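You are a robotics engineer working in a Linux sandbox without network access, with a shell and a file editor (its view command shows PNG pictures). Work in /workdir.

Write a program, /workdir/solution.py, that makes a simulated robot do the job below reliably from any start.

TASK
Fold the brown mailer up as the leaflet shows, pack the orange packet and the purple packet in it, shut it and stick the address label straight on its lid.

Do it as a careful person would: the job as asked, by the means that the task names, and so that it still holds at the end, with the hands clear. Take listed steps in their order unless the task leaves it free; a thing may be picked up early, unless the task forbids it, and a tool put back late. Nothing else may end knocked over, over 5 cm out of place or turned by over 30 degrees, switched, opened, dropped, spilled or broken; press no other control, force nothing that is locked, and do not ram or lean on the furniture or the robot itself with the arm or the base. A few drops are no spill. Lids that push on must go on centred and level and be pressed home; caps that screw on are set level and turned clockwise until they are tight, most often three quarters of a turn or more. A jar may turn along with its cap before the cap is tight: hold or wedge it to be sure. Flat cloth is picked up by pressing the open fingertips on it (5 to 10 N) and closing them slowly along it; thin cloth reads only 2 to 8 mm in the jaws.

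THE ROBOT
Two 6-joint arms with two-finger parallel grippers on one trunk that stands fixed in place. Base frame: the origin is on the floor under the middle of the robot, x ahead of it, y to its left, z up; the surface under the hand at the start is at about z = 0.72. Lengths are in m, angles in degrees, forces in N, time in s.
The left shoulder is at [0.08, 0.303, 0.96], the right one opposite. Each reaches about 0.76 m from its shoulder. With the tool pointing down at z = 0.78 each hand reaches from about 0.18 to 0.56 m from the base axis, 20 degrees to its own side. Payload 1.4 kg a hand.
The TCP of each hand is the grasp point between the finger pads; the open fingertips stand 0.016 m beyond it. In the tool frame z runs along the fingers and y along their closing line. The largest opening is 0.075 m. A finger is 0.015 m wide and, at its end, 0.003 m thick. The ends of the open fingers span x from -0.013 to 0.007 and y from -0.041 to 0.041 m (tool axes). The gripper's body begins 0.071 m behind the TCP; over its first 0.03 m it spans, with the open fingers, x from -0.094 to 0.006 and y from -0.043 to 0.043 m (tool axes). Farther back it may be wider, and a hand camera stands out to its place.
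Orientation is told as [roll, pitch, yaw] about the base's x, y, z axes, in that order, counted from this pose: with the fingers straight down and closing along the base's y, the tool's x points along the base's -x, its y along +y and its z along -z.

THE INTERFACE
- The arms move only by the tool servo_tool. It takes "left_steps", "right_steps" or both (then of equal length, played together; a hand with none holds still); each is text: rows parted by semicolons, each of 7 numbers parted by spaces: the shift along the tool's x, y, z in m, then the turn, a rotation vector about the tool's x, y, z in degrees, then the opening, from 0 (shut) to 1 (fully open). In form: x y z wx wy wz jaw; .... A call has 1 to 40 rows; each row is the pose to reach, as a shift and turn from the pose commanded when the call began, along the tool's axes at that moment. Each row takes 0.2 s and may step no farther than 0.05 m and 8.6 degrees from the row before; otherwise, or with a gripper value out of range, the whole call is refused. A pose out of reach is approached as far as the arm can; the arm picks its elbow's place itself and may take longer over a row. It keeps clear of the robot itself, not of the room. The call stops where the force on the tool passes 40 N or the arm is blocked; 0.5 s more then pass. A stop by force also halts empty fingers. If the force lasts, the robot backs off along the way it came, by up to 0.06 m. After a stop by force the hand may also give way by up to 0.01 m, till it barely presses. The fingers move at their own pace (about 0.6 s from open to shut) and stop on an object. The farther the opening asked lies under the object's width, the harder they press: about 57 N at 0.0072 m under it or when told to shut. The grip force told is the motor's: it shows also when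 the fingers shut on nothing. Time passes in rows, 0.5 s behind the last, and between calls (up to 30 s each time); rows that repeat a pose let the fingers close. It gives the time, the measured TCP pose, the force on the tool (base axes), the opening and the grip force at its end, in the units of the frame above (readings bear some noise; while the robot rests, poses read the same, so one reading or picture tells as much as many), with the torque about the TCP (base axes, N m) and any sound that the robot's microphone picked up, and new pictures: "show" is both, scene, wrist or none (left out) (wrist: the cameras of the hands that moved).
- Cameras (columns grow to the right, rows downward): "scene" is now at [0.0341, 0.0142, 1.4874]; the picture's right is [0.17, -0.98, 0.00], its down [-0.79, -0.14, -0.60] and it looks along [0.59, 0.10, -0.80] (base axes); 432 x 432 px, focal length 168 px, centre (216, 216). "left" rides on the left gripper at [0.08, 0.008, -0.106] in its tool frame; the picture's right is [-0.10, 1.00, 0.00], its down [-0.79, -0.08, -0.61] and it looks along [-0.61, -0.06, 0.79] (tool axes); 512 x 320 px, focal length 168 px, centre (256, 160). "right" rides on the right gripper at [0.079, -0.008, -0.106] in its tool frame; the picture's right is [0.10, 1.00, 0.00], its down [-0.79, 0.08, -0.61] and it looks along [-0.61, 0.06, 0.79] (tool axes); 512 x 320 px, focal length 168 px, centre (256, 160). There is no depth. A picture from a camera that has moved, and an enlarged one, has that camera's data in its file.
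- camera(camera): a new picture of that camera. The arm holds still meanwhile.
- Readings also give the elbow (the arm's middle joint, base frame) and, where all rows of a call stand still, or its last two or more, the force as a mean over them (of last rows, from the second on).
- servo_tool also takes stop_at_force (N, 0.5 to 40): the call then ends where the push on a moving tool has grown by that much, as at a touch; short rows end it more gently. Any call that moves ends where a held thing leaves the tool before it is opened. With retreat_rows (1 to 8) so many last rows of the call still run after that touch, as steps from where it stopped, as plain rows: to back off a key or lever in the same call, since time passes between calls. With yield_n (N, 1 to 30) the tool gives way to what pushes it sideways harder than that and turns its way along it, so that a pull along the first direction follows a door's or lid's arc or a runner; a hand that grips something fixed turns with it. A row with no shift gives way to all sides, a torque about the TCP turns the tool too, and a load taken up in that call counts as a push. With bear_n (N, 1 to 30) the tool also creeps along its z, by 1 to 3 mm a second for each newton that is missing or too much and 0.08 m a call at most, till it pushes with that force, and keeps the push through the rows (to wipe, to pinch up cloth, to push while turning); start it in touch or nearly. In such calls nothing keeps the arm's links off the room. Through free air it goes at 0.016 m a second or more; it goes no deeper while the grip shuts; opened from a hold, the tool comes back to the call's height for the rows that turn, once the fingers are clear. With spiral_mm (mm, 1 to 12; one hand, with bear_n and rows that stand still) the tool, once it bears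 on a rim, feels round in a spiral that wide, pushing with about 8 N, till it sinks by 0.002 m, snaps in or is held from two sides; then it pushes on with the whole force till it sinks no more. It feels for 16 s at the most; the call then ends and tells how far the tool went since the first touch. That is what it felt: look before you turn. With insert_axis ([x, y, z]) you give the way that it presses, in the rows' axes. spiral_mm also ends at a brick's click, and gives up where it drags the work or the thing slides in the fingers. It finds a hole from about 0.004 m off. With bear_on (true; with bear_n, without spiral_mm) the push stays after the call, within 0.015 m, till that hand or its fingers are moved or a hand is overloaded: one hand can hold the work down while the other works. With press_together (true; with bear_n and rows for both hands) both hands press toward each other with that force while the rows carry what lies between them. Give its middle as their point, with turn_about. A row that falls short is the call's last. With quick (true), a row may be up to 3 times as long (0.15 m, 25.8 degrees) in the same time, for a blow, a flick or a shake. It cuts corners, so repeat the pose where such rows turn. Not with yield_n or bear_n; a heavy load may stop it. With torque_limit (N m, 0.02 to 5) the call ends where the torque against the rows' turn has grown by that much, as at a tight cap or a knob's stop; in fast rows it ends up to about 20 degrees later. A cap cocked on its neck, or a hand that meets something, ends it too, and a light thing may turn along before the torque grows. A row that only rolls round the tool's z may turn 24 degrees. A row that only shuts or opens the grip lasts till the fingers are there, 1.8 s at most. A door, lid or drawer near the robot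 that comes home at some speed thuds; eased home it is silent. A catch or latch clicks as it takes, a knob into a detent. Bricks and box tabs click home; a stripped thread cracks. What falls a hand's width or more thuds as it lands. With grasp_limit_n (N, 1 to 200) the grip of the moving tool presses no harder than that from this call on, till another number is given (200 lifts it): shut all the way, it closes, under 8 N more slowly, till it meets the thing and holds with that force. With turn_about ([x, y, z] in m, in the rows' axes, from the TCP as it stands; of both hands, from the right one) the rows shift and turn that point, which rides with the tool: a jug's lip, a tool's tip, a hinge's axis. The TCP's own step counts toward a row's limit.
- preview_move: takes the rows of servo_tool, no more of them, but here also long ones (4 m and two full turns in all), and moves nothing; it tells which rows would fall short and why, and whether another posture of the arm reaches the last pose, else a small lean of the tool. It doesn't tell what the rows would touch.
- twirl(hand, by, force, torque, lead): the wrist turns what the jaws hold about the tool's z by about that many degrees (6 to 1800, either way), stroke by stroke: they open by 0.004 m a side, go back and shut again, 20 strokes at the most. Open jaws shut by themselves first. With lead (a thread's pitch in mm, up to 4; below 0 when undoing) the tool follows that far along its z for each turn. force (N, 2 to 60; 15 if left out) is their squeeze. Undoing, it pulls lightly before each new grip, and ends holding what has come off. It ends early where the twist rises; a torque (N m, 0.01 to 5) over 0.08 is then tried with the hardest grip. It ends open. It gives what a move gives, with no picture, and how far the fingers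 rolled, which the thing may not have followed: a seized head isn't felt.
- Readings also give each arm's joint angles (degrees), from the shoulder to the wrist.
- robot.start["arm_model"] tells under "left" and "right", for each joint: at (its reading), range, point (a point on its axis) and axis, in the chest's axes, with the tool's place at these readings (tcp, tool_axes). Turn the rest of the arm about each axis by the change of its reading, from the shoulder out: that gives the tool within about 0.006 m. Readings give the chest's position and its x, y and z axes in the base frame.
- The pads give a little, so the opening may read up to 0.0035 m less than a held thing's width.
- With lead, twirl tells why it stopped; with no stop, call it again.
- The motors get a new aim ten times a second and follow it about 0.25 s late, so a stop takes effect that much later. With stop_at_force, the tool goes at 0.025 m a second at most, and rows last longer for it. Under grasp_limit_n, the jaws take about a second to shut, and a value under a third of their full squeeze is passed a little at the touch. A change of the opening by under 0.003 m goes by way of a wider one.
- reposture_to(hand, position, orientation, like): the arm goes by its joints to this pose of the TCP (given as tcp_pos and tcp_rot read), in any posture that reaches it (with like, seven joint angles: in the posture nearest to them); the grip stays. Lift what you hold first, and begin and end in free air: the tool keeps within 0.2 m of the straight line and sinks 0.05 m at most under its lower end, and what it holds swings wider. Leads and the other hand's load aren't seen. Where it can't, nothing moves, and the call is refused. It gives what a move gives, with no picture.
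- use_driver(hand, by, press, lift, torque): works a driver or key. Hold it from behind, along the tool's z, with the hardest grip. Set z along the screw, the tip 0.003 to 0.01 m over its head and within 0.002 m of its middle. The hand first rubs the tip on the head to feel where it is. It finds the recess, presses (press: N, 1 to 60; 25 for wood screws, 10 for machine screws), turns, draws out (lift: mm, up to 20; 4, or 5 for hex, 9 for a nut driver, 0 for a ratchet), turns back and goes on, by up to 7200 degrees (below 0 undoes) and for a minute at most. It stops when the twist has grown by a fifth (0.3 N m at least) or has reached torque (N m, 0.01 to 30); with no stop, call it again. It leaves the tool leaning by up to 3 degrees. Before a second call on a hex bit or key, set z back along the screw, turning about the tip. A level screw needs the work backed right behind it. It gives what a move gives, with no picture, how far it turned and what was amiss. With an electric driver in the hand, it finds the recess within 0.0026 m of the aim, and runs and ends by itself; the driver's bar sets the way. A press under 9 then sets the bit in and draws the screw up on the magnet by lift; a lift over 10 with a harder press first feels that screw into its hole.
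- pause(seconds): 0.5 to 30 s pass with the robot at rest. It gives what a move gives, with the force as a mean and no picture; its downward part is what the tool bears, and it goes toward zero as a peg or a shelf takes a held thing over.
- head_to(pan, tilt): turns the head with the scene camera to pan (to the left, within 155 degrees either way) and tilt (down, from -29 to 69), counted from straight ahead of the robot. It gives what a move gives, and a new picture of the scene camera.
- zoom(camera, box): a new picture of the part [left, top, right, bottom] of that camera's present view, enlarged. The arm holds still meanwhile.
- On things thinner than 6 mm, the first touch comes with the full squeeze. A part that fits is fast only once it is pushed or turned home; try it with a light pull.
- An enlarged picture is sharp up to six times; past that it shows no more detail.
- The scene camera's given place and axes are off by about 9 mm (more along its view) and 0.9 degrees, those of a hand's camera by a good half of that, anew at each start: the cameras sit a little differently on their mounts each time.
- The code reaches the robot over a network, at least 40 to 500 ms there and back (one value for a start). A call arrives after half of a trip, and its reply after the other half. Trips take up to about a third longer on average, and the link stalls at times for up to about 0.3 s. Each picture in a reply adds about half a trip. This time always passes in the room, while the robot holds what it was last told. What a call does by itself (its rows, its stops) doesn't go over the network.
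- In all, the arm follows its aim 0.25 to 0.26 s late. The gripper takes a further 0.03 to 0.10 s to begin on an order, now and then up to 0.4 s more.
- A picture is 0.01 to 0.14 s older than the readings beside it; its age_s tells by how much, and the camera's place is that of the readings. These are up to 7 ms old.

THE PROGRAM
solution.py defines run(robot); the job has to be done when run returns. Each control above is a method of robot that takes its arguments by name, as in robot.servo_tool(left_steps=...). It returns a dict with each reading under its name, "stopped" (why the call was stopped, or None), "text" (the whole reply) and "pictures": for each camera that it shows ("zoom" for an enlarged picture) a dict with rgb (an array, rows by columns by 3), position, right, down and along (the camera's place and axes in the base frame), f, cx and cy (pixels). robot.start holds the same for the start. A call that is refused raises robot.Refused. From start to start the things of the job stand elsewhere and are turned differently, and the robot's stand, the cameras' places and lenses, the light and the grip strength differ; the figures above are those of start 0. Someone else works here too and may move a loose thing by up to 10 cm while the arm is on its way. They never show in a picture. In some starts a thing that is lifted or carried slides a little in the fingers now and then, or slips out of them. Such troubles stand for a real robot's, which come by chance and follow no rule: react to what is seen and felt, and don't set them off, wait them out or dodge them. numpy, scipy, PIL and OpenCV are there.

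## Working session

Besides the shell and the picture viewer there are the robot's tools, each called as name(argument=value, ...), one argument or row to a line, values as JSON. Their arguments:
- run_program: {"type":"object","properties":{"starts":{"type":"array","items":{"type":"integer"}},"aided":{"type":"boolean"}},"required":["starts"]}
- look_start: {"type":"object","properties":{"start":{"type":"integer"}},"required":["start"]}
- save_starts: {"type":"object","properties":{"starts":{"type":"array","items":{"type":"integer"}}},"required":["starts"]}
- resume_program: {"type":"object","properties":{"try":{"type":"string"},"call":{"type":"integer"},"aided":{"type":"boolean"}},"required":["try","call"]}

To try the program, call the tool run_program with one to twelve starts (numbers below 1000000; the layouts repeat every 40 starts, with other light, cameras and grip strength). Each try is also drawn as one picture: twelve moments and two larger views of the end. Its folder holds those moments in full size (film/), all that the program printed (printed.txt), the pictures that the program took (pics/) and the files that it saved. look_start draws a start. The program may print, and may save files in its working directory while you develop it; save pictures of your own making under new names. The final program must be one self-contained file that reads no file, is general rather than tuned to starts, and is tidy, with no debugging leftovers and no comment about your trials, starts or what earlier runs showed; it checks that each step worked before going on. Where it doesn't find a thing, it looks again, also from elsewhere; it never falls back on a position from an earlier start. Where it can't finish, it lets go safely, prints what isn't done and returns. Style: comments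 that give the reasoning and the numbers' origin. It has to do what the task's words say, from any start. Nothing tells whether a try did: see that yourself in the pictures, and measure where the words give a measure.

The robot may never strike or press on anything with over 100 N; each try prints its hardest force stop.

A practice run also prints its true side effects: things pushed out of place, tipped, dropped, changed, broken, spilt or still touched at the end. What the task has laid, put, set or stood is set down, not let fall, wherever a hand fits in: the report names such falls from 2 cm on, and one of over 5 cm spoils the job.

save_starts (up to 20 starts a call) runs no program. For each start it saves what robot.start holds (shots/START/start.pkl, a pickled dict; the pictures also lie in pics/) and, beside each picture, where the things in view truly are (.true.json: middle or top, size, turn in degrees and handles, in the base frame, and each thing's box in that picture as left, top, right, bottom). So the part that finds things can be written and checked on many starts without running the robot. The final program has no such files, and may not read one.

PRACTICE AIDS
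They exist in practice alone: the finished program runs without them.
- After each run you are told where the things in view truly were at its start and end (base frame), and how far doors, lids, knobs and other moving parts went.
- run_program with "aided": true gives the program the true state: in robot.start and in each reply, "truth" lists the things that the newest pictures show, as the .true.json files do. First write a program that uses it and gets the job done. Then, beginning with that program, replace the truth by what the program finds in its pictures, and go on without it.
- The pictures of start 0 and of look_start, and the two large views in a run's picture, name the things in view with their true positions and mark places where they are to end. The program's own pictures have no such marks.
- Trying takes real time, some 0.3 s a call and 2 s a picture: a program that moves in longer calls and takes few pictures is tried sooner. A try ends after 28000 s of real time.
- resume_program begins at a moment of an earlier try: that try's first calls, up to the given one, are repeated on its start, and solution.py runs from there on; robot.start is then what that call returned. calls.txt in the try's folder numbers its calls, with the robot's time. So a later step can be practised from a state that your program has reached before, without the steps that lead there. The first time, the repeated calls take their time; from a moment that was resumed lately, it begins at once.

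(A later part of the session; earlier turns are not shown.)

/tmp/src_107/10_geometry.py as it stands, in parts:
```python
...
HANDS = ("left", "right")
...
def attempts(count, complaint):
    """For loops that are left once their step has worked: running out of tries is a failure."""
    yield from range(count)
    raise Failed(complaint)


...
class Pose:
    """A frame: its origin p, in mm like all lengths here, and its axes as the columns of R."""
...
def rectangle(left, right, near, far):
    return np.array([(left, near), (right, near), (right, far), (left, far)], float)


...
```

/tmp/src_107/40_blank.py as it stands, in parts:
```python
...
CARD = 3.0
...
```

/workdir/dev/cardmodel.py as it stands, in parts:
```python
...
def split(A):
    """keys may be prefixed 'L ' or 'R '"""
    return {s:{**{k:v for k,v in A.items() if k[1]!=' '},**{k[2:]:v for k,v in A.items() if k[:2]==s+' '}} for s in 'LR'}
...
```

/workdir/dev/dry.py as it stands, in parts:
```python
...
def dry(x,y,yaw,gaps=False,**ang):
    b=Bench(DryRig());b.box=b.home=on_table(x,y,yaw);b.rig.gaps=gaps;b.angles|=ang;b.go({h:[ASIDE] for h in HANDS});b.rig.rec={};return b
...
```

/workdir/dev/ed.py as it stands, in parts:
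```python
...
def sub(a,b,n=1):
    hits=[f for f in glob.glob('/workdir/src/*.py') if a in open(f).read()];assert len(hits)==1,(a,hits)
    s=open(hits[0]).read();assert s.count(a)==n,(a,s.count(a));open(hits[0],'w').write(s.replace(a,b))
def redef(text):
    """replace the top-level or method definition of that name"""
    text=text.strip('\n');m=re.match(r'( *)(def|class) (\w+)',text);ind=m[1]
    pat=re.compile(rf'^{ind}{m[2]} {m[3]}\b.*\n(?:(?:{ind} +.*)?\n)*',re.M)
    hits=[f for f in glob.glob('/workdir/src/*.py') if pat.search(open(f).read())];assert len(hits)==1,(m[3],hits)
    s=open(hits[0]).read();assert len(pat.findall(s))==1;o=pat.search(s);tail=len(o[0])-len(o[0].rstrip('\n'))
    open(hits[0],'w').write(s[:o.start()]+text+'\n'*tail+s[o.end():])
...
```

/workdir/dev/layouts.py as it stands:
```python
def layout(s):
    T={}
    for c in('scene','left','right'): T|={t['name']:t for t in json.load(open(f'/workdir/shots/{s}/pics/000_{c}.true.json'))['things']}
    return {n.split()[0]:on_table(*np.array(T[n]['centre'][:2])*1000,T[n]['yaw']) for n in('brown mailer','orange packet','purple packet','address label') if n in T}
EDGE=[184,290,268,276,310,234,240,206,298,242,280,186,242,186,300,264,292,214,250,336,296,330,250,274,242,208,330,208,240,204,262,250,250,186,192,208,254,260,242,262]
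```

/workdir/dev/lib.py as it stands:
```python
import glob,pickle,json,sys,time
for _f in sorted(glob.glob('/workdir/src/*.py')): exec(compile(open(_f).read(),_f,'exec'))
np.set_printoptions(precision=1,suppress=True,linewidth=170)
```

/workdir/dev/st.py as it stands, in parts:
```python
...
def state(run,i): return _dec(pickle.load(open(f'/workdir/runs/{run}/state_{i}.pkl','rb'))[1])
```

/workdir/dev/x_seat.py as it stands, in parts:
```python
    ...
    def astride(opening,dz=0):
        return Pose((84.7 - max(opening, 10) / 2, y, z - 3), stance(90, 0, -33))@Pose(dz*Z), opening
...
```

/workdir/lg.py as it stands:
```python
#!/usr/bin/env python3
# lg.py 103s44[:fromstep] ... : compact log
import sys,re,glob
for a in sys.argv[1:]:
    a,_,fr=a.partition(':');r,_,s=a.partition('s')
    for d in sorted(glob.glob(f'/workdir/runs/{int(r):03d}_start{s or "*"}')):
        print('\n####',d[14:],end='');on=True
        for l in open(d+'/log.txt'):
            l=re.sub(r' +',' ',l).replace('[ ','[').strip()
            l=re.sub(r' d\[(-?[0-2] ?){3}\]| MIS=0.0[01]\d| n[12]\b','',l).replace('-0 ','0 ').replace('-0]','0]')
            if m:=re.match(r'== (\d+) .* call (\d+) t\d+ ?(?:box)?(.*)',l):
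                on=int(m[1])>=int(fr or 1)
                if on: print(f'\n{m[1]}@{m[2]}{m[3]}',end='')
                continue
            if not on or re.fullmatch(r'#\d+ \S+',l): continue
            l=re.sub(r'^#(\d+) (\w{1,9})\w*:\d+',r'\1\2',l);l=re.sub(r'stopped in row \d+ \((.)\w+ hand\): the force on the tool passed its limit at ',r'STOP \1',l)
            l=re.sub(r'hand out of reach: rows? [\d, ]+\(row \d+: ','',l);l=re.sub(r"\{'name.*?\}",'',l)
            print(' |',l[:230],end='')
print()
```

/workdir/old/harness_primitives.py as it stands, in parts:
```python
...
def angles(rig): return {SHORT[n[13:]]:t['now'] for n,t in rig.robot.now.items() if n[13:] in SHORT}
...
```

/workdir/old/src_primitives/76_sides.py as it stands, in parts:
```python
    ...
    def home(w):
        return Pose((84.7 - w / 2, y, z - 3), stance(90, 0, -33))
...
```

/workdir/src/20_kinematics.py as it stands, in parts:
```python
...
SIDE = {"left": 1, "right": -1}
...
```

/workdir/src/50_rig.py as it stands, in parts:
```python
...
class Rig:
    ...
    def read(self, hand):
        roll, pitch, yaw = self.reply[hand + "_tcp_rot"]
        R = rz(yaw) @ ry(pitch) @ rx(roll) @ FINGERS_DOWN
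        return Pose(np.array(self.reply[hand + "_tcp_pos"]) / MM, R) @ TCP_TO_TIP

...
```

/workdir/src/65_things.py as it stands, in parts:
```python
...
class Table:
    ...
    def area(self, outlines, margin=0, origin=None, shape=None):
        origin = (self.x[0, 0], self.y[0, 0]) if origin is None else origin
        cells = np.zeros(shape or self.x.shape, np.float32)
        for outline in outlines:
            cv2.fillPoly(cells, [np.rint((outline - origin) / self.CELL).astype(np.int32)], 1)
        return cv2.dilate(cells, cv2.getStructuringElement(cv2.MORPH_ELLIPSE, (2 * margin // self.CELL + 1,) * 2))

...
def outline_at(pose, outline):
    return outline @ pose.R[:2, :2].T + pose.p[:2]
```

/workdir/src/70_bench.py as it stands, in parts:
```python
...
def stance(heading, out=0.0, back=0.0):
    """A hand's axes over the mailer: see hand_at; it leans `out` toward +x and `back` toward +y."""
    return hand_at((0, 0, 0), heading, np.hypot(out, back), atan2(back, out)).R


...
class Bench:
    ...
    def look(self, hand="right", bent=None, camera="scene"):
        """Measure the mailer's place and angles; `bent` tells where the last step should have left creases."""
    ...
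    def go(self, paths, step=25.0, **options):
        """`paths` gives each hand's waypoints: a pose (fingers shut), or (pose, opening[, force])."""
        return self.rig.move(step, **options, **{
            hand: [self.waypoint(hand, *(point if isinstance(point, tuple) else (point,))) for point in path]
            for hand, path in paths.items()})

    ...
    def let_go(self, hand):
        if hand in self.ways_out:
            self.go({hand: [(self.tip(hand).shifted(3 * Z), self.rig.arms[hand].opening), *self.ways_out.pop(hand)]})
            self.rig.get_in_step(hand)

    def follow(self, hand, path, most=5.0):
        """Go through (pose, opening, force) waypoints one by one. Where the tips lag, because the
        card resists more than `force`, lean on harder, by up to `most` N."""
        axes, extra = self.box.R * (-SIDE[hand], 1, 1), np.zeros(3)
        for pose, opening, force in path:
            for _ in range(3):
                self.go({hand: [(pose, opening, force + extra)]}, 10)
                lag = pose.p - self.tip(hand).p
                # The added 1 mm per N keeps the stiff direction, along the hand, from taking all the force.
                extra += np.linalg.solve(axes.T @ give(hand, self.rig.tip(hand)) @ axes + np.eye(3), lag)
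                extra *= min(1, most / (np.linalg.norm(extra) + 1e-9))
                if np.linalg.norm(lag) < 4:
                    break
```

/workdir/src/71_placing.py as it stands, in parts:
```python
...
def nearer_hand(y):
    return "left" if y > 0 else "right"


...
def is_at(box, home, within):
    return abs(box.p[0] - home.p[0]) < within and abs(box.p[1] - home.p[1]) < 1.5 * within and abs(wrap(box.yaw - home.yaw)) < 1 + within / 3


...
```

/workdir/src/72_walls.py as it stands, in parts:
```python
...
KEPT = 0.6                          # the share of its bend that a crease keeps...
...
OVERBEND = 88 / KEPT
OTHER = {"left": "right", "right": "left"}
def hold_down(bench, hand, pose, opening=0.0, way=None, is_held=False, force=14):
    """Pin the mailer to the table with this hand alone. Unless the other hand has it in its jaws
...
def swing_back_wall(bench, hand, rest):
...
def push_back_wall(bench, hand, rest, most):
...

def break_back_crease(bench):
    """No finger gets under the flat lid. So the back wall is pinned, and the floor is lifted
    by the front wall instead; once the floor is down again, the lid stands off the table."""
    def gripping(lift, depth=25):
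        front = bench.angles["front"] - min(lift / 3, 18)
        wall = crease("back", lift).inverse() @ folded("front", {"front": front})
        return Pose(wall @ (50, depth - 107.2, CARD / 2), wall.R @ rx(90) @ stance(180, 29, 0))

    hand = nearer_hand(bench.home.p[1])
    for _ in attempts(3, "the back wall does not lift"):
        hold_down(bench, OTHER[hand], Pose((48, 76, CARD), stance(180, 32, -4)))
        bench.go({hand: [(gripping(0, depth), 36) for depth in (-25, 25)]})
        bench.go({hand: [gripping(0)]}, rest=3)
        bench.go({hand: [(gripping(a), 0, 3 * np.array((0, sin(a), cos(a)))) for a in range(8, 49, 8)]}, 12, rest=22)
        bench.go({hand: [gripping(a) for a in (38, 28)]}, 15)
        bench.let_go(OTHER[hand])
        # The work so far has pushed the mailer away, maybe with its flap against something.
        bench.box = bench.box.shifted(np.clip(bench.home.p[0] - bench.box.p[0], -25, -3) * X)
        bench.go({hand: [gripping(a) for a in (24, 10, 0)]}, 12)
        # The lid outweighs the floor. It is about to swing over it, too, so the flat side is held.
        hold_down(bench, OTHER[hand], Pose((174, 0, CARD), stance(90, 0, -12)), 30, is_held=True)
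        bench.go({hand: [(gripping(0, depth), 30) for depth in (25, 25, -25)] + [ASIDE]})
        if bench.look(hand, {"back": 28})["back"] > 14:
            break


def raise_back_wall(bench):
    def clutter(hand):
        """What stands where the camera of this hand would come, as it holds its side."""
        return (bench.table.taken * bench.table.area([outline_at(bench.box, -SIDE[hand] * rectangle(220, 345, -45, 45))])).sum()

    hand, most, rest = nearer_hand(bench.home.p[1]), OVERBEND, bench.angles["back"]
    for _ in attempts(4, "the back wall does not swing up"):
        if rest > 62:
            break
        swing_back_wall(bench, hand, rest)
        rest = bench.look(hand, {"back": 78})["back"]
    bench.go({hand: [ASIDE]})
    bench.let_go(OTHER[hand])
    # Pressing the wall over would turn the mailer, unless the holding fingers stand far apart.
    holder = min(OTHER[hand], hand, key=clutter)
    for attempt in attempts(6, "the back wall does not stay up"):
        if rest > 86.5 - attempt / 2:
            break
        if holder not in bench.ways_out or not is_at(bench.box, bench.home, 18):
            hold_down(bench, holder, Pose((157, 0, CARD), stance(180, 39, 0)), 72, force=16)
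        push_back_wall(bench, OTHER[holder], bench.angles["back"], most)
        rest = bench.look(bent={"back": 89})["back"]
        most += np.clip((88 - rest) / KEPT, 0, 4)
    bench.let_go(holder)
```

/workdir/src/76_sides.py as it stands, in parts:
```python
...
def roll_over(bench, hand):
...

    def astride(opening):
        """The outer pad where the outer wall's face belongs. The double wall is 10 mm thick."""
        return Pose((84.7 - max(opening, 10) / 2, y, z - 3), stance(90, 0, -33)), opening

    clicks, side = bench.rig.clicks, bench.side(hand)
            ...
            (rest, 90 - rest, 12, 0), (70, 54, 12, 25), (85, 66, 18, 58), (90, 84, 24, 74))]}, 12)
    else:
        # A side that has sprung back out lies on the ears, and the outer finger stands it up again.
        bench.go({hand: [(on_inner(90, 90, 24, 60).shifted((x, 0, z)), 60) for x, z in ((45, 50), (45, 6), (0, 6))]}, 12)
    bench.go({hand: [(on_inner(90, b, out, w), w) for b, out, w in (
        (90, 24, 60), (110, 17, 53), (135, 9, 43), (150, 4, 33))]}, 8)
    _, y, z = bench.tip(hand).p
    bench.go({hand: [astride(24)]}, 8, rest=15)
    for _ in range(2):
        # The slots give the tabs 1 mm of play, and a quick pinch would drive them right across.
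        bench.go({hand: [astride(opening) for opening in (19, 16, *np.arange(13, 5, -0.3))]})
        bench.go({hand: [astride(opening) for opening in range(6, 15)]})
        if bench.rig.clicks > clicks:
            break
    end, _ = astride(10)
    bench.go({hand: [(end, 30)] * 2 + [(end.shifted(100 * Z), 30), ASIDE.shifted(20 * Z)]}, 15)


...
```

```bash
cd /workdir && cat runs/116_*/log.txt | grep -v "^mv\|^go" | tail -20 | cut -c1-200; cat mk.sh; cat dev/harness.py; cat dev/rolls.py; python3 dev/rolls.py 115
```

```text
== 9 roll the left wall over call 309 t600 box [380  81] -88
#316 right_walls:30 d[1 0 -1] F=88. B=87. Rfe=86/89
24 w 24.3 tab [54.1  4.1] [90.3, 97.7, 58.9] B 85.8 F 87.8 [73.9 23.6] [-3 -3  5]
14 w 9.6 tab [75.5  3.1] [90.5, 68.6, 110.1] B 85.6 F 87.8 [79.8 23.6] [2 1 2]
13 w 12.8 tab [74.7  3.1] [89.8, 69.6, 108.3] B 85.6 F 87.8 [80.3 21. ] [ 0 -1  1]
12 w 12.8 tab [74.7  3.1] [89.8, 69.6, 108.3] B 85.6 F 87.8 [81.1 19.6] [-2 -4  3]
11 w 11.2 tab [73.7  3.1] [89.7, 69.8, 107.1] B 85.6 F 87.8 [80.6 18.6] [-3 -2  3]
   ! 325 roll_over:23 stopped in row 2 (left hand): the held thing left the tool
   ! 326 roll_over:23 heard: click, click
10 w 9.5 tab [76.8  1.8] [90.4, 79.8, 100.6] B 85.5 F 86.3 [83.1 16.3] [-3 -5  9]
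EXC Failed('x') ['roll_side:roll_over(bench, hand)', "roll_over:raise Failed('x')"]
#!/bin/bash
# dev build: src + harness [+ experiment file].  mk.sh [run-number first-step [stop-step]] ; X=file adds an experiment
cd /workdir; cat src/*.py dev/harness.py $X > solution.py
if [ -n "$2" ]; then D=$(basename runs/$(printf %03d ${1%%s*})_start$([[ $1 == *s* ]] && echo ${1#*s} || echo "*")); echo "RESUME=('$D',$2)" >> solution.py; echo $D $(python3 -c "import pickle;print(pickle.load(open('runs/$D/state_$2.pkl','rb'))[0])"); fi
[ -n "$3" ] && echo "STOP=$3" >> solution.py
[ -n "$STOP" ] && echo "STOP=$STOP" >> solution.py
python3 -c "exec(open('solution.py').read())"


# development only: logging, state saving and restoring
import pickle,time,os,traceback,sys
np.set_printoptions(precision=1,suppress=True,linewidth=200)
RESUME=None;STOP=99;TRACE=()
def log(*a):
    with open('log.txt','a') as f: print(*[round(float(x),2) if isinstance(x,(float,np.floating)) else x for x in a],file=f)
AB={'front':'F','back':'B','lid':'Lid','tuck':'Tk'};LONG={'front':'front wall','back':'back wall','lid':'lid','tuck':'tuck flap'}
for _s in HANDS:
    for _k,_n,_a in(('front ear','front ear','fe'),('back ear','back ear','be'),('outer','outer wall','o'),('top','wall top','t'),('inner','inner wall','i'),('wing','lid wing','w')): LONG[f'{_s} {_k}']=f'{_s} {_n}';AB[f'{_s} {_k}']=_s[0].upper()+_a
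def caller(skip=()):
    f=sys._getframe(2)
    while f and (f.f_code.co_name in ('go','move','play','send','follow','settle','f','<listcomp>','<dictcomp>','measure')+tuple(skip) or f.f_code.co_name[0]=='_'): f=f.f_back
    return f'{f.f_code.co_name}:{f.f_lineno-f.f_code.co_firstlineno}'
class Spy:
    def __init__(s,robot,n=0): s.r=robot;s.start=robot.start;s.Refused=robot.Refused;s.n=n;s.T={};s.eat(robot.start)
    def eat(s,r):
        s.now={t['name']:t for t in r.get('truth') or []};s.T.update(s.now);s.t=r.get('time_s',s.__dict__.get('t',0))
    def __getattr__(s,k):
        def f(**kw):
            r=getattr(s.r,k)(**kw);s.n+=1;s.eat(r)
            if k=='servo_tool':
                for l in r['text'].split('\n'):
                    if not l.startswith(('left_','right_','time_s','chest','head pan')) and 'joints allow' not in l and 'stops so far' not in l:
                        key=caller().split(':')[0],l[:14];G[key]=G.get(key,0)+1
                        if 'stopped in' in l: open('stops.txt','a').write(l+'\n')
                        if G[key]<3 or 'heard' in l: log('   !',s.n,caller(),l.replace(', approached as far as the arm can','').split('; the comm')[0].split('(the read')[0][:130])
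            return r
        return f
def truth_pose(rig,name='brown mailer'):
    m=rig.robot.now.get(name);return m and on_table(m['centre'][0]*1000,m['centre'][1]*1000,m['yaw'])
def true_angles(rig): return {n:rig.robot.now['brown mailer '+l]['now'] for n,l in LONG.items() if 'brown mailer '+l in rig.robot.now}
def keep(rig,p,tag,state=None,extra=None):
    n=rig.robot.n;im=p.rgb.astype('u1').copy()
    if state is not None:
        S=Shape(state);pts=S.rim();v=~S.hides(pts,p.pose.p)
        for q in p.project(pts[v]): cv2.circle(im,tuple(np.rint(q*16).astype(int)),10,(255,0,0),-1,shift=4)
    cv2.putText(im,f'{n} {tag}',(4,16),0,.55,(255,255,0),2);cv2.imwrite(f's{n:04d}.jpg',im[...,::-1])
    b=G['bench'].box or Pose()
    pickle.dump((tag,'scene',p.rgb.astype('u1'),p.pose.p,p.pose.R,p.f,p.centre,rig.robot.now,b.p,b.R,extra),open(f's{n:04d}.pkl','wb'))
G={};LASTA={};I_=lambda v:str(np.rint(v).astype(int))
def err(rig,pose,name='brown mailer',period=360):
    t=truth_pose(rig,name)
    if not t: return ''
    d=rig.__dict__.get('d0') or Pose();e=(d@t).inverse()@pose;m=rig.robot.now[name]
    return f" d[{e.p[0]:.0f} {e.p[1]:.0f} {wrap(e.yaw,period):.0f}]"+(f" tilt{m['tilt']}" if m['tilt'] else '')
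_solve=Fit.solve
def _solve2(s,likely,before):
    st=_solve(s,likely,before);G['fit']=s,st,likely,before;return st
Fit.solve=_solve2
_look=Bench.look
def _look2(b,*a,**k):
    was=b.box;r=_look(b,*a,**k);rig=b.rig;fit,st,likely,before=G['fit'];c=caller();m=fit.misfit(st);mv=was.inverse()@b.box
    keep(rig,fit.picture,c,st,dict(state=st,likely=likely,before=before,expected=fit.expected,spread=fit.spread,card=fit.card.astype('f2')))
    T=true_angles(rig);s=''
    for n,v in b.angles.items():
        t=T.get(n);l=LASTA.get(n,(0,0));t_=l[1] if t is None else t
        if abs(v-l[0])>4 or abs(t_-l[1])>4: s+=f' {AB[n]}={v:.0f}'+('' if t is None else '.' if abs(t-v)<2.5 else f'/{t:.0f}');LASTA[n]=v,t_
    log(f"#{rig.robot.n} {c}"+(f" mv[{mv.p[0]:.0f} {mv.p[1]:.0f} {mv.yaw:.0f}]" if np.hypot(*mv.p[:2])>2.5 or abs(mv.yaw)>1.5 else '')+err(rig,b.box).replace('-0 ','0 ').replace('-0]','0]').replace(' d[0 0 0]','')+(f' MIS={m:.3f}' if m>.004 else '')+s)
    return r
Bench.look=_look2
_find=find
def _find2(rig,what,*a,**k):
    n=rig.robot.n;p=_find(rig,what,*a,**k);o=G.get(what);G[what]=p
    if o is None or np.linalg.norm(o.p-p.p)>3 or rig.robot.n-n>2: log(f"#{rig.robot.n} find {what} {I_(p.p[:2])} {p.yaw:.0f} c{G['contrast']:.2f} n{rig.robot.n-n}"+err(rig,p,what.replace('label','address label'),180))
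    return p
find=_find2
_match=match_outline
def _match2(picture,likeness,outline,*a):
    p,c=_match(picture,likeness,outline,*a);G['contrast']=c;rig=G['bench'].rig;w=caller()
    keep(rig,picture,f'{w} {c:.2f}')
    if not w.startswith(('find:','search_b')): log(f"#{rig.robot.n} match {w} {I_(p.p[:2])} {p.yaw:.0f} c{c:.2f}"+(err(rig,p,'address label') if 'label' in w else ''))
    return p,c
match_outline=_match2
_move=Rig.move
def _move2(rig,*a,**k):
    r=_move(rig,*a,**k);c=caller(('hold_down','let_go','feel_table'));b=G['bench'];s=f"#{rig.robot.n} t{rig.robot.t:.0f} {c}"
    if b.box is not None:
        s+=err(rig,b.box);T=true_angles(rig);L=G.setdefault('L',{})
        for n,v in T.items():
            if abs(v-L.get(n,0))>1.5: s+=f' {AB[n]}={v:.0f}';L[n]=v
        for h in HANDS:
            if k.get(h) is None and h in b.ways_out: s+=f" H{np.linalg.norm(rig.reply[h+'_wrist_force']):.0f}"
            if k.get(h) is not None:
                f=np.array((-SIDE[h],1,1));R=b.box.R.T
                s+=f" |{h[0]} {I_(b.tip(h).p)} e{I_(f*(R@(rig.tip(h).p-rig.aim(h).p)))} F{I_(f*(R@rig.reply[h+'_wrist_force']))}"+(f" w{rig.width(h):.1f}" if rig.width(h)>.1 else '')
    with open('trace.txt','a') as f: print(s,file=f)
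    return r
Rig.move=_move2
_send=Rig.send
def _send2(s,rows,o):
    for h,p in rows.items():
        r=[joint_room(h,x[0]) for x in p]
        if min(r)<1.01: log('   ! limit',s.robot.n+1,caller(),h,sum(x<1.01 for x in r),'of',len(r))
    return _send(s,rows,o)
Rig.send=_send2
def _enc(o):
    if isinstance(o,(Pose,Arm,Picture,Table,Rig,Bench)): return ('@',type(o).__name__,{k:_enc(v) for k,v in o.__dict__.items() if k not in('robot','smooth','redness')})
    if isinstance(o,dict): return {k:_enc(v) for k,v in o.items()}
    if isinstance(o,(list,tuple)): return type(o)(map(_enc,o))
    return o
def _dec(o):
    if isinstance(o,tuple) and len(o)==3 and isinstance(o[0],str) and o[0]=='@':
        x=object.__new__(globals()[o[1]]);x.__dict__=_dec(o[2]);return x
    if isinstance(o,dict): return {k:_dec(v) for k,v in o.items()}
    if isinstance(o,(list,tuple)): return type(o)(map(_dec,o))
    return o
def snap(b,tag,cam='scene',point=(0,20,30),r=170):
    keep(b.rig,b.rig.close_up(b.box@point,r) if cam=='scene' else b.rig.hand_picture(cam),tag)
def before_steps(b): pass
def run(robot):
    first=0
    if RESUME:
        first=RESUME[1];n,b,la=pickle.load(open(f'/workdir/runs/{RESUME[0]}/state_{first}.pkl','rb'));b=_dec(b);b.rig.robot=Spy(robot,n);LASTA.update(la)
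    else: b=Bench(Rig(Spy(robot)))
    G['bench']=b;rig=b.rig
    try:
        before_steps(b)
        for i,(name,step,*args) in list(enumerate(STEPS+[('END',None)]))[first:]:
            rig.reply={k:v for k,v in rig.reply.items() if k not in('pictures','truth')}
            pickle.dump((rig.robot.n,_enc(b),LASTA),open(f'state_{i}.pkl','wb'))
            log(f'== {i} {name} call {rig.robot.n} t{rig.robot.t:.0f}',f'box {I_(b.box.p[:2])} {b.box.yaw:.0f}' if b.box else '')
            if not step:
                snap(b,'end',r=110);l=truth_pose(rig,'address label')
                if l: d=truth_pose(rig).inverse()@l;log('label',d.p[:2],d.yaw,rig.robot.now['address label'],{AB[k]:v for k,v in true_angles(rig).items()})
            if i>=STOP or not step: break
            step(b,*args)
            if i==0 and truth_pose(rig): rig.d0=b.box@truth_pose(rig).inverse()
    except Exception as e: log('EXC',repr(e),[f'{f.name}:{f.line[:40]}' for f in traceback.extract_tb(e.__traceback__)[1:] if f.name[0]!='_'][-4:])
import sys,glob,re
for r in sys.argv[1:]:
  for d in sorted(glob.glob(f'/workdir/runs/{r}_start*')):
    A={};out=[];prev=0;last=''
    log=open(d+'/log.txt').read();cl={int(m) for m in re.findall(r'! (\d+) .*click',log)}
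    for l in open(d+'/trace.txt'):
        n=int(l.split()[0][1:]);A.update(re.findall(r'\b([LR][oti]|[LR][fb]e|F|B)=(-?\d+)',l));c=l.split()[2]
        if c.startswith(('roll_over','press_wall')):
            h=re.search(r'\|(.) \[([^\]]*)\]',l);s=h[1].upper();w=re.search(r' w([\d.]+)',l)
            if not last.startswith(('roll_over','press_wall')) or (c.startswith('roll') and last.startswith('roll') and int(c[10:])<int(last[10:])-3): out.append([s])
            else: out[-1].append(f"{A.get(s+'t')}/{A.get(s+'i')}"+(f"w{float(w[1]):.1f}" if w and 1<float(w[1])<20 else '')+('S' if n-prev>1 else '')+('*' if cl&set(range(prev+1,n+1)) else ''))
        prev=n;last=c
    seen={}
    for o in out:
        seen[o[0]]=seen.get(o[0],0)+1
        if seen[o[0]]==1 or '*' in ''.join(o): print(d[14:],seen[o[0]],*o)
115_start43 1 L 65/15 88/57 88/67 72/108w8.8 69/108w13.6 69/110w8.6 69/103w14.0 69/64
115_start45 1 L 72/9 99/43 99/58 70/110w8.7S 70/110w13.7 70/110w8.7S 70/110w14.1 70/110 70/110S 70/110 70/110 70/110 68/81 75/86 70/110w8.4S 70/110w13.9 70/110w8.8 70/107w13.8 70/107 70/107S 70/107 70/107 70/107 68/81 76/86 69/111w8.7S 69/103w14.2 78/103w8.7S 78/101w14.0 78/101 78/101S 82/98* 82/98
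115_start45 1 R 70/12 95/49 90/68 77/103w8.7S 77/103w14.3 80/101w8.7* 80/101w14.0 80/101
115_start46 1 L 67/14 71/74 71/90 67/113w8.6 63/109w14.1 63/116w8.7 63/112w12.5 63/69
115_start50 1 L 65/14 82/65 79/82 68/112w8.9S 68/106w14.2 68/112w8.6 68/104w13.7 68/66
115_start52 1 L 71/10 89/57 89/67 69/111w8.5S 69/105w12.6 69/112w8.5 69/106w11.7 51/106
115_start57 1 L 71/9 95/50 92/66 70/110w8.3 70/110w14.8 70/110w8.6 70/104w12.5 70/65
115_start61 1 L 70/11 88/58 88/71 69/111w8.6S 69/100w17.2 69/111w8.4 69/104w14.4 69/66
115_start73 1 L 71/9 88/58 88/69 70/110w8.6S 70/104w13.5 70/111w8.4S 70/101w14.1 70/65
```

```bash
cd /workdir && ls dev shots | head -120 | tr '\n' ' '; cat dev/dry.py dev/st.py; cat src/65_things.py; cat /tmp/d.py
```

```text
dev: base0.py cardmodel.py design.py drag_test.py drags.py dry.py e1.py e2.py e3.py ed.py fit0.py handmodel.py harness.py layouts.py lib.py reach.py rolls.py st.py swept.py vlib.py x_lift.py x_seat.py  shots: 0 1 10 11 12 13 14 15 16 17 18 19 2 20 21 22 23 24 25 26 27 28 29 3 30 31 32 33 34 35 36 37 38 39 4 5 6 7 8 9 exec(open('/workdir/dev/st.py').read());exec(open('/workdir/dev/handmodel.py').read())
def caller():
    f=sys._getframe(2)
    while f.f_code.co_name in ('go','move','play','send','follow','settle','<listcomp>','<dictcomp>','let_go','hold_down','press_over','drag','feel_edge'): f=f.f_back
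    return f.f_code.co_name
NEAR=np.array([(-94,43,-100),(-94,-43,-100),(100,0,-148),(-44,43,-205),(-44,-43,-205)],float)
class DryRig(Rig):
    def __init__(s):
        s.arms={h:Arm(h) for h in HANDS};s.clicks=0;s.rec={};s.gaps=False
        for h,a in s.arms.items(): a.command=hand_at((240,455*SIDE[h],950),10*SIDE[h]);a.as_read=a.true=lambda p:p
        s.at={h:a.command for h,a in s.arms.items()}
    def tip(s,h): return s.arms[h].command
    def width(s,h): return 3
    def wait(s,t): pass
    def get_in_step(s,h): pass
    def play(s,rows,o):
        c=caller()
        if c=='roll_over': s.clicks+=1
        for row in rows:
            for h,(p,w) in row.items(): s.arms[h].command,s.arms[h].opening=p,w
            for h,(p,w) in row.items():
                q=inverse(h,p);r=np.minimum(q-JOINT_LOW,JOINT_HIGH-q);r[2]=min(r[2],q[2]-JOINT_LOW[2]-1)
                e=s.rec.setdefault(c,[(99,),999,999]);e[0]=min(e[0],(r.min(),h[0]+str(r.argmin())));e[1]=min(e[1],(p@NEAR)[:,0].min())
            if s.gaps: e[2]=min(e[2],gap(*[arm_parts(h,s.arms[h].command,s.arms[h].opening) for h in HANDS])[0])
def pushing(h,tip,f): return tip
def press_over(bench,hand,on_wall,side,most): bench.go({hand:[on_wall(most)]})
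def _look(b,hand='right',bent=None,camera=None):
    b.angles|={panel_name(k,hand):a for k,a in (bent or {}).items()};return b.side(hand)
Bench.look=_look
def dry(x,y,yaw,gaps=False,**ang):
    b=Bench(DryRig());b.box=b.home=on_table(x,y,yaw);b.rig.gaps=gaps;b.angles|=ang;b.go({h:[ASIDE] for h in HANDS});b.rig.rec={};return b
def report(b,room=6,body=135,g=15):
    return ' '.join(f'{c}:'+(f'{e[0][1]}={e[0][0]:.0f}' if e[0][0]<room else '')+(f' B{e[1]:.0f}' if e[1]<body else '')+(f' G{e[2]:.0f}' if e[2]<g else '') for c,e in b.rig.rec.items() if e[0][0]<room or e[1]<body or e[2]<g)
exec(open('/workdir/dev/vlib.py').read())
def _dec(o):
    if isinstance(o,tuple) and len(o)==3 and isinstance(o[0],str) and o[0]=='@':
        x=object.__new__(globals()[o[1]]);x.__dict__=_dec(o[2]);return x
    if isinstance(o,dict): return {k:_dec(v) for k,v in o.items()}
    if isinstance(o,(list,tuple)): return type(o)(map(_dec,o))
    return o
def state(run,i): return _dec(pickle.load(open(f'/workdir/runs/{run}/state_{i}.pkl','rb'))[1])
# ------------------------------------------------------ what is on the table

PACKET = np.array([92.0, 48, 16])
PACKET_SHAPE, LABEL_SHAPE = rectangle(-46, 46, -24, 24), rectangle(-30, 30, -35, 35)
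PACKET_TINTS = {"orange": np.array([0.53, 0.88]), "purple": np.array([0.28, -0.55])}
FEEDER_HEIGHT = 75.0


def coloured(picture, colour, full=0.45):
    """1 from the share `full` of the packet's tint on; print and glare can pale it that much."""
    tint = PACKET_TINTS[colour]
    return np.clip(picture.tint @ tint / (tint @ tint) / full, 0, 1)


def white(picture):
    """Near 1 for the brightest colourless things in view."""
    blue = picture.smooth[..., 2]
    plain = (np.linalg.norm(picture.tint, axis=-1) < 0.14) | (blue > 235)
    return plain * np.clip(3 * blue / np.percentile(blue, 99.5) - 1.4, 0, 1)


def find(rig, what, likeness, outline, heights, near, side):
    """The pose of a flat oblong thing: from near where it was last seen, or else from a look over
    each half of the table, then with the hands out of the way, and last through the hands' cameras.
    The thing itself stands out by 0.9 or more; parts of the leaflet do by up to 0.65."""
    for index, view in enumerate(("near", side, -side, "clear", side, -side, *HANDS)):
        if view == "clear":
            rig.park(*HANDS)
        elif view != "near":
            picture = rig.hand_picture(view) if view in HANDS else rig.close_up((WORK_MIDDLE[0], 260 * view, TABLE_Z), 400)
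            near, _ = match_outline(picture, likeness(picture), outline, heights, WORK_MIDDLE, WORK_REACH, 4, range(0, 180, 12))
        if near is not None:
            if view not in HANDS:
                picture = rig.close_up(near @ (0, 0, heights[-1]), 140)
            pose, contrast = match_outline(picture, likeness(picture), outline, heights, near.p, (15, 15), 0.7,
                                           near.yaw + np.arange(-15, 16))
            if contrast > (0.8 if index < 3 else 0.72):
                return pose
    raise Failed(f"the {what} is not to be seen")


def find_packet(rig, colour, near=None):
    return find(rig, colour + " packet", lambda picture: coloured(picture, colour), PACKET_SHAPE, (0, PACKET[2]), near, 1)


def find_label(rig, near=None):
    """The label on its feeder, which gives it out toward the robot."""
    label = find(rig, "label", white, LABEL_SHAPE, (FEEDER_HEIGHT,), near, -1)
    return on_table(*label.p[:2], wrap(label.yaw + 90, 180) - 90)


class Table:
    """A map of the table in cells of 5 mm; rows follow y and columns x."""

    CELL = 5
    x, y = np.meshgrid(np.arange(60, 900, CELL), np.arange(-620, 620, CELL))

    def __init__(self, picture, loose):
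        """`loose` holds the outlines of the job's own things; all else that is not mat has to stay as it is."""
        mat = picture.from_above(picture.card, on_table(0, 0, 0), self.x[0], self.y[:, 0]) < -0.3
        mat = cv2.morphologyEx(mat.astype(np.uint8), cv2.MORPH_OPEN, np.ones((3, 3)))
        rows = mat.any(1) & (abs(self.y[:, 0]) < 380)
        self.edge = np.percentile(self.x[0, mat[rows].argmax(1)], 25) - self.CELL / 2
        taken = (mat == 0) & (self.x > self.edge + 10) & (self.area(loose, 20) == 0)
        taken = cv2.morphologyEx(taken.astype(np.float32), cv2.MORPH_OPEN, np.ones((3, 3)))
        self.taken = np.maximum(taken, self.x < 140)        # the robot's stand

    def area(self, outlines, margin=0, origin=None, shape=None):
        origin = (self.x[0, 0], self.y[0, 0]) if origin is None else origin
        cells = np.zeros(shape or self.x.shape, np.float32)
        for outline in outlines:
            cv2.fillPoly(cells, [np.rint((outline - origin) / self.CELL).astype(np.int32)], 1)
        return cv2.dilate(cells, cv2.getStructuringElement(cv2.MORPH_ELLIPSE, (2 * margin // self.CELL + 1,) * 2))

    def overlap(self, cells, outlines, margin=0):
        """For each place of the outlines' origin, how many square mm of `cells` they cover."""
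        kernel = self.area(outlines, margin, np.full(2, -70 * self.CELL), (141, 141))
        return cv2.filter2D(cells.astype(np.float32), -1, kernel, borderType=cv2.BORDER_REPLICATE) * self.CELL ** 2

    def distance(self, point):
        return np.hypot(self.x - point[0], self.y - point[1])

    def cheapest(self, cost):
        return np.array([self.x.flat[cost.argmin()], self.y.flat[cost.argmin()], TABLE_Z])

    def card_on_mat(self, picture):
        """picture.card without the table's wooden rim and whatever else looks like card beside the mat."""
        pixels = np.moveaxis(np.indices(picture.card.shape)[::-1], 0, -1)
        cells = (picture.on_level(pixels, TABLE_Z)[..., :2] - (self.x[0, 0], self.y[0, 0])) / self.CELL
        beside = np.maximum(cv2.dilate(self.taken, np.ones((3, 3))), self.x < self.edge + 7)
        return np.where(sample(beside, cells) > 0.5, np.minimum(picture.card, 0), picture.card)


def outline_at(pose, outline):
    return outline @ pose.R[:2, :2].T + pose.p[:2]


exec(open('/workdir/dev/dry.py').read())
for x,y,yaw in ((324,71,-90),(382,30,-85),(382,-20,-95),(425,40,-85),(400,90,-85)):
    b=dry(x,y,yaw,True,front=88);b.table=state("115_start57",2).table;break_back_crease(b);raise_back_wall(b);print(x,y,report(b,g=25))
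for x,y in ():
    b=dry(x,y,-90,True,front=88,back=88)
    for h in HANDS: hold_floor(b,OTHER[h]);lift_inner_wall(b,h);carry_side_up(b,h)
    print(x,y,report(b))
```

```bash
cd /workdir && cat dev/layouts.py | head -40; cat dev/vlib.py; ls *.pkl /tmp/*.pkl 2>/dev/null; ls shots/0 shots/0/pics
```

```text
def layout(s):
    T={}
    for c in('scene','left','right'): T|={t['name']:t for t in json.load(open(f'/workdir/shots/{s}/pics/000_{c}.true.json'))['things']}
    return {n.split()[0]:on_table(*np.array(T[n]['centre'][:2])*1000,T[n]['yaw']) for n in('brown mailer','orange packet','purple packet','address label') if n in T}
EDGE=[184,290,268,276,310,234,240,206,298,242,280,186,242,186,300,264,292,214,250,336,296,330,250,274,242,208,330,208,240,204,262,250,250,186,192,208,254,260,242,262]
exec(open('/workdir/dev/lib.py').read())
def loadpic(f):
    tag,cam,rgb,p,R,ff,c,T,bp,bR=pickle.load(open(f,'rb'))[:10]
    P=Picture(dict(rgb=rgb,right=R[:,0],down=R[:,1],along=R[:,2],position=p*MM,f=ff,cx=c[0]+.5,cy=c[1]+.5));return P,T,Pose(bp,bR)
LONG={'front':'front wall','back':'back wall','lid':'lid','tuck':'tuck flap'}
AB={'front':'F','back':'B','lid':'Lid','tuck':'Tk'}
for _s in HANDS:
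    for _k,_n,_a in(('front ear','front ear','fe'),('back ear','back ear','be'),('outer','outer wall','o'),('top','wall top','t'),('inner','inner wall','i'),('wing','lid wing','w')): LONG[f'{_s} {_k}']=f'{_s} {_n}';AB[f'{_s} {_k}']=_s[0].upper()+_a
def draw(P,state,tag=''):
    im=P.rgb.astype('u1').copy();S=Shape(state);pts=S.rim();v=~S.hides(pts,P.pose.p)
    for q in P.project(pts[v]): cv2.circle(im,tuple(np.rint(q*16).astype(int)),12,(255,0,0),-1,shift=4)
    cv2.putText(im,tag,(4,16),0,.55,(255,255,0),2);return im
def mont(ims,c):
    ims=ims+[ims[0]*0]*(-len(ims)%c);cv2.imwrite('/tmp/m.png',np.vstack([np.hstack(ims[i:i+c]) for i in range(0,len(ims),c)])[...,::-1])
/tmp/G.pkl
/tmp/cal.pkl
shots/0:
pics
start.pkl

shots/0/pics:
000_left.json
000_left.png
000_left.true.json
000_right.json
000_right.png
000_right.true.json
000_scene.json
000_scene.png
000_scene.true.json
```

```bash
cd /workdir && cat > /tmp/a.py <<'E'
exec(open('/workdir/dev/dry.py').read());exec(open('/workdir/dev/layouts.py').read())
import glob
for s in range(40):
    L=layout(s);print(s,EDGE[s],*[f"{k[:2]}({v.p[0]:.0f},{v.p[1]:.0f},{v.yaw:.0f})" for k,v in L.items() if k in('address','brown')],end=' | ')
print()
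for d in sorted(glob.glob('/workdir/runs/11[15]_*')):
    n=d.split('/')[-1]
    try: b=state(n,4)
    except Exception as e: continue
    print(n,b.box.p[:2].round(),[ (b.table.taken*b.table.area([outline_at(b.box,-SIDE[h]*rectangle(220,345,-45,45))])).sum() for h in HANDS])
E
python3 /tmp/a.py
```

```text
0 184 br(425,105,-138) ad(372,-267,-81) | 1 290 br(414,-24,-91) ad(459,-368,-84) | 2 268 br(384,-38,55) ad(361,-400,-65) | 3 276 br(450,-208,12) ad(468,-420,-90) | 4 310 br(482,138,153) ad(551,-284,-58) | 5 234 br(425,38,-88) ad(346,-329,-65) | 6 240 br(409,51,177) ad(495,-254,-83) | 7 206 br(349,-99,-102) ad(411,-373,-103) | 8 298 br(436,87,-118) ad(558,-336,-88) | 9 242 br(529,116,66) ad(429,-280,-101) | 10 280 br(441,53,97) ad(399,-322,-67) | 11 186 br(381,195,-105) ad(343,-269,-105) | 12 242 br(454,-31,33) ad(440,-312,-61) | 13 186 br(344,-10,-70) ad(508,-332,-69) | 14 300 br(465,26,-77) ad(515,-308,-69) | 15 264 br(384,36,-71) ad(383,-289,-116) | 16 292 br(436,38,-109) ad(491,-339,-67) | 17 214 br(335,-21,-108) ad(292,-333,-57) | 18 250 br(363,-38,-59) ad(343,-341,-67) | 19 336 br(528,90,123) ad(464,-233,-91) | 20 296 br(439,-9,-97) ad(555,-336,-105) | 21 330 br(485,9,-85) ad(463,-273,-94) | 22 250 br(427,-106,-19) ad(569,-327,-63) | 23 274 br(433,9,106) ad(406,-289,-93) | 24 242 br(433,-56,10) ad(338,-422,-67) | 25 208 br(375,-19,-14) ad(332,-317,-61) | 26 330 br(487,90,57) ad(558,-204,-104) | 27 208 br(343,47,-159) ad(371,-349,-81) | 28 240 br(392,26,-84) ad(443,-290,-108) | 29 204 br(331,-37,-89) ad(391,-297,-75) | 30 262 br(374,39,-118) ad(570,-250,-84) | 31 250 br(432,-136,-20) ad(468,-475,-66) | 32 250 br(435,-135,-41) ad(379,-369,-84) | 33 186 br(355,-185,34) ad(360,-419,-95) | 34 192 br(456,7,66) ad(462,-234,-81) | 35 208 br(282,-69,-97) ad(402,-418,-79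) | 36 254 br(390,114,-97) ad(570,-181,-98) | 37 260 br(382,-53,-100) ad(448,-366,-100) | 38 242 br(428,94,-116) ad(471,-259,-56) | 39 262 br(503,14,150) ad(548,-329,-114) | 
111_start44 [387.  47.] [np.float32(0.0), np.float32(0.0)]
111_start48 [386.  36.] [np.float32(0.0), np.float32(0.0)]
111_start57 [324.  72.] [np.float32(0.0), np.float32(105.0)]
111_start61 [389.  66.] [np.float32(0.0), np.float32(0.0)]
111_start66 [393.  90.] [np.float32(0.0), np.float32(0.0)]
111_start73 [385.  88.] [np.float32(0.0), np.float32(0.0)]
115_start43 [391.  23.] [np.float32(0.0), np.float32(0.0)]
115_start45 [384.  51.] [np.float32(0.0), np.float32(157.0)]
115_start46 [384.  84.] [np.float32(0.0), np.float32(0.0)]
115_start50 [382.  43.] [np.float32(0.0), np.float32(140.0)]
115_start51 [386.  88.] [np.float32(0.0), np.float32(121.0)]
115_start52 [388.  59.] [np.float32(0.0), np.float32(62.0)]
115_start57 [325.  76.] [np.float32(0.0), np.float32(132.0)]
115_start61 [393.  63.] [np.float32(0.0), np.float32(0.0)]
115_start73 [386.  89.] [np.float32(0.0), np.float32(0.0)]
```

```bash
cd /workdir && ./lg.py 115s46:4 | head -20; ./lg.py 115s61:4 | head -8; grep -n "press_over\|push_back" runs/115_start61/trace.txt | tail -32 | cut -d: -f2- | cut -c1-150
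```

```text
#### 115_start46
4@181 [384 84] -87 | 187raise_bac B=80 | 195raise_bac mv[0 -13 4] | 203raise_bac mv[0 -14 4] | 211raise_bac mv[0 -17 5] | 220raise_bac mv[2 -36 11] | ! 221 raise_back_wall:13 left the arm would meet the robot's body; short by 0.008 m and 1.0 degrees)
5@222 [306 67] -63 | 239square_up mv[10 -43 18] B=62 | 253square_up mv[1 -21 9] | 265square_up mv[0 -10 5]
6@265 [362 85] -85 | 267has_moved B=65. | 270hold_down mv[2 3 0] | ! 276 turn_ear:17 STOP r40 N | 291turn_ears mv[2 5 1] F=80. Rfe=98. Rbe=69. | 305turn_ears Rbe=85.
7@305 [370 81] -83 | 317square_up mv[-1 3 0] | 322hold_down mv[-3 3 0] | ! 328 turn_ear:17 STOP l40 N | 343turn_ears mv[0 5 -2] B=70. Lfe=101. Lbe=81.
8@343 [383 88] -92 | 356raise_sid Lo=48 Lt=35.
9@356 [383 89] -92 | 363right_wal F=88. B=83. | 373roll_side Lfe=94/89 Lt=58 Li=57/69 | 380right_wal Lbe=88/82 | 389roll_side Lbe=105/82 | 393right_wal Lfe=90. Lt=58/39 | 406right_wal Lbe=92/82 | EXC Failed("the left wall's tabs do not take") ['roll_side:for _ in attempts(5, f"the {hand} wall\'s', 'attempts:raise Failed(complaint)']

#### 115_start61
4@114 [393 63] -86 | 120raise_bac B=81 | 128raise_bac mv[0 -10 3] | 136raise_bac mv[0 -13 4] | 145raise_bac mv[0 -19 5]
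5@147 [350 57] -74 | 159square_up mv[1 -15 7]
6@169 [372 65] -89 | 171has_moved B=79. | 174hold_down mv[3 4 0] | 193turn_ears F=80. B=72. Rfe=93. Rbe=84.
7@193 [378 61] -89 | 199hold_down mv[-3 3 0] | 219turn_ears mv[-1 2 -1] Lfe=95. Lbe=85.
8@219 [383 65] -89 | 232raise_sid mv[-2 2 -1] Lo=49 Lt=37
9@232 [385 67] -90 | 239right_wal F=87. B=85. | ! 244 roll_over:27 stopped in row 4 (left hand): the held thing left the tool | 251roll_side Lt=52 Li=67. | ! 255 roll_over:27 stopped in row 10 (left hand): the held thing left the tool | 271right_wal Lt=53/50 | 296roll_side Lfe=91. | EXC Failed("the left wall's tabs do not take") ['roll_side:for _ in attempts(5, f"the {hand} wall\'s', 'attempts:raise Failed(complaint)']
#79 t140 press_over:13 d[-0 -0 0] F=135 |l [ 40 -25  33] e[ -1 -14  -3] F[-3  0  2] H26
#80 t141 press_over:13 d[-0 -0 0] Lfe=-2 Rfe=-2 |l [ 37 -22  35] e[  1 -17  -3] F[ 1 -3  1] H26
#81 t143 press_over:13 d[1 -0 0] |l [ 37 -21  34] e[  0 -20  -3] F[ 1 -8  4] H27
#82 t144 press_over:13 d[1 -1 0] F=138 Lfe=-7 Rfe=-7 |l [ 37 -20  33] e[ -2 -24  -4] F[ 1 -5  6] H26
#83 t146 press_over:13 d[1 -1 0] F=141 Lfe=-13 Rfe=-13 |l [ 38 -18  31] e[ -3 -24  -3] F[ 0 -8  8] H26
#84 t148 press_over:13 d[1 -1 0] F=143 Lfe=-18 Rfe=-18 |l [ 38 -18  30] e[ -5 -22  -1] F[-1 -5 10] H26
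#85 t149 press_over:13 d[1 -1 0] F=146 Lfe=-26 Rfe=-26 |l [ 38 -17  27] e[ -7 -20  -1] F[  2 -10  12] H25
#121 t256 push_back_wall:4 d[-0 -0 -0] B=79 |l [56 76 41] e[1 1 0] F[ 0 -9  2] w0.2 H21
#122 t259 push_back_wall:5 d[-0 -0 -0] B=135 |l [55 26 32] e[-3 10  2] F[-1  6  0] w0.2 H20
#123 t260 press_over:13 d[-0 -0 -0] B=137 Lbe=-3 Rbe=-3 |l [56 23 31] e[-5 17  3] F[0 6 2] w0.2 H21
#124 t262 press_over:13 d[-0 3 -1] B=140 Lbe=-7 Rbe=-7 |l [57 19 28] e[-8 23  5] F[1 3 6] w0.2 H21
#125 t264 press_over:13 d[1 10 -3] |l [59 15 23] e[-8 22  6] F[-1  5  7] w0.2 H21
#127 t278 push_back_wall:7 d[1 10 -3] Lbe=-1 Rbe=-1 |l [164  40 115] e[-1  0  0] F[ 0  5 -1] w0.2 H20
#129 t282 push_back_wall:4 d[0 -1 -0] B=82 |l [57 76 41] e[ 2  1 -1] F[ 1 -7  2] w0.2 H21
#130 t284 push_back_wall:5 d[0 -1 -0] B=135 |l [56 26 33] e[-3 10  3] F[ 0  6 -1] w0.2 H21
#131 t286 press_over:13 d[0 -1 -0] B=137 Lbe=-3 Rbe=-3 |l [57 23 32] e[-5 16  3] F[0 2 3] w0.2 H21
#132 t288 press_over:13 d[0 -1 -0] B=140 Lbe=-7 Rbe=-7 |l [57 21 29] e[-9 25  6] F[0 4 5] w0.2 H21
#133 t290 press_over:13 d[1 13 -4] Lbe=-9 Rbe=-9 |l [61 11 23] e[-9 23  4] F[0 6 5] w0.2 H22
#135 t304 push_back_wall:7 d[1 13 -4] Lbe=-1 Rbe=-1 |l [163  41 115] e[-2  1  0] F[ 0  6 -2] w0.2 H22
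#137 t308 push_back_wall:4 d[-0 -0 -0] B=82 |l [56 76 41] e[ 1  1 -1] F[ 1 -6  3] w0.2 H22
#138 t311 push_back_wall:5 d[-0 -0 -0] B=135 |l [56 27 32] e[-4 10  2] F[-1  6 -1] w0.2 H21
#139 t312 press_over:13 d[-0 -0 -0] B=137 Lbe=-3 Rbe=-3 |l [58 23 32] e[-6 16  3] F[-1  5  3] w0.2 H22
#140 t314 press_over:13 d[-0 -0 -0] B=140 Lbe=-7 Rbe=-7 |l [57 20 29] e[-10  24   5] F[1 5 7] w0.2 H21
#141 t316 press_over:13 d[1 8 -2] Lbe=-10 Rbe=-10 |l [59 14 23] e[-13  26   5] F[2 4 7] w0.2 H22
#142 t318 press_over:13 d[1 18 -5] |l [63 14 14] e[-11  24   5] F[1 4 8] w0.2 H22
#144 t332 push_back_wall:7 d[1 18 -5] Lbe=-1 Rbe=-1 |l [164  41 116] e[-1  1  1] F[ 1  5 -1] w0.2 H22
```

```bash
cd /workdir && cat dev/ed.py && cat > /tmp/e.py <<'E'
exec(open('dev/ed.py').read())
sub('''        # The lid outweighs the floor. It is about to swing over it, too, so the flat side is held.
        hold_down(bench, OTHER[hand], Pose((174, 0, CARD), stance(90, 0, -12)), 30, is_held=True)
''','''        # The lid outweighs the floor, which has to be held before it is let go.
        hold_flat_side(bench, OTHER[hand], is_held=True)
''')
sub('''def break_back_crease(bench):''','''def hold_flat_side(bench, hand, is_held=False):
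    """Clear of the swinging lid, and with the fingers far apart, so that the mailer cannot turn under them."""
    if hand not in bench.ways_out or not is_at(bench.box, bench.home, 30):
        hold_down(bench, hand, Pose((167, 2, CARD), stance(135, 28, -28)), 72, is_held=is_held, force=16)


def break_back_crease(bench):''')
redef('''def raise_back_wall(bench):
    hand, most, rest = nearer_hand(bench.home.p[1]), OVERBEND, bench.angles["back"]
    for attempt in attempts(8, "the back wall does not stay up"):
        if rest > 87 - attempt:
            break
        hold_flat_side(bench, OTHER[hand])
        if rest < 62:
            swing_back_wall(bench, hand, rest)
            rest = bench.look(hand, {"back": 78})["back"]
        else:
            push_back_wall(bench, hand, rest, most)
            rest = bench.look(hand, {"back": 89})["back"]
            most += np.clip((88 - rest) / KEPT, 0, 4)
    bench.let_go(OTHER[hand])
''')
sub('''    def astride(opening):
        """The outer pad where the outer wall's face belongs. The double wall is 10 mm thick."""
        return Pose((84.7 - max(opening, 10) / 2, y, z - 3), stance(90, 0, -33)), opening
''','''    def astride(opening, deeper=0.0):
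        """The outer pad where the outer wall's face belongs. The double wall is 10 mm thick."""
        return Pose((84.7 - max(opening, 10) / 2, y, z - 3), stance(90, 0, -33)) @ Pose(deeper * Z), opening
''')
sub('''    for _ in range(2):
        # The slots give the tabs 1 mm of play, and a quick pinch would drive them right across.
        bench.go({hand: [astride(opening) for opening in (19, 16, *np.arange(13, 5, -0.3))]})
        bench.go({hand: [astride(opening) for opening in range(6, 15)]})
        if bench.rig.clicks > clicks:
            break
''','''    for _ in range(3):
        # The slots give the tabs 1 mm of play, and the ears prop the wall up. So the jaws
        # shut slowly, and stroke the inner wall down as they do.
        bench.go({hand: [astride(opening) for opening in (19, 17, 15, 14)]})
        for opening in range(14, 7, -1):
            stroke = [astride(width, 2 * (14 - width)) for width in opening - np.linspace(0, 1, 4)[1:]]
            bench.go({hand: stroke})
            if bench.rig.clicks > clicks:
                break
        bench.go({hand: [(stroke[-1][0], opening) for opening in (12, 15, 19)]})
        if bench.rig.clicks > clicks:
            break
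''')
E
python3 /tmp/e.py; python3 /tmp/d.py; ./mk.sh 115s46 9 12
```

```text
import glob,re
def sub(a,b,n=1):
    hits=[f for f in glob.glob('/workdir/src/*.py') if a in open(f).read()];assert len(hits)==1,(a,hits)
    s=open(hits[0]).read();assert s.count(a)==n,(a,s.count(a));open(hits[0],'w').write(s.replace(a,b))
def redef(text):
    """replace the top-level or method definition of that name"""
    text=text.strip('\n');m=re.match(r'( *)(def|class) (\w+)',text);ind=m[1]
    pat=re.compile(rf'^{ind}{m[2]} {m[3]}\b.*\n(?:(?:{ind} +.*)?\n)*',re.M)
    hits=[f for f in glob.glob('/workdir/src/*.py') if pat.search(open(f).read())];assert len(hits)==1,(m[3],hits)
    s=open(hits[0]).read();assert len(pat.findall(s))==1;o=pat.search(s);tail=len(o[0])-len(o[0].rstrip('\n'))
    open(hits[0],'w').write(s[:o.start()]+text+'\n'*tail+s[o.end():])
def undef(name,ind=''):
    pat=re.compile(rf'^{ind}def {name}\b.*\n(?:(?:{ind} +.*)?\n)*',re.M)
    hits=[f for f in glob.glob('/workdir/src/*.py') if pat.search(open(f).read())];assert len(hits)==1
    s=open(hits[0]).read();open(hits[0],'w').write(pat.sub('',s))
324 71 break_back_crease: G16
382 30 break_back_crease: G16
382 -20 break_back_crease: G16
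425 40 break_back_crease: G16
400 90 break_back_crease: G16
115_start46 356
```

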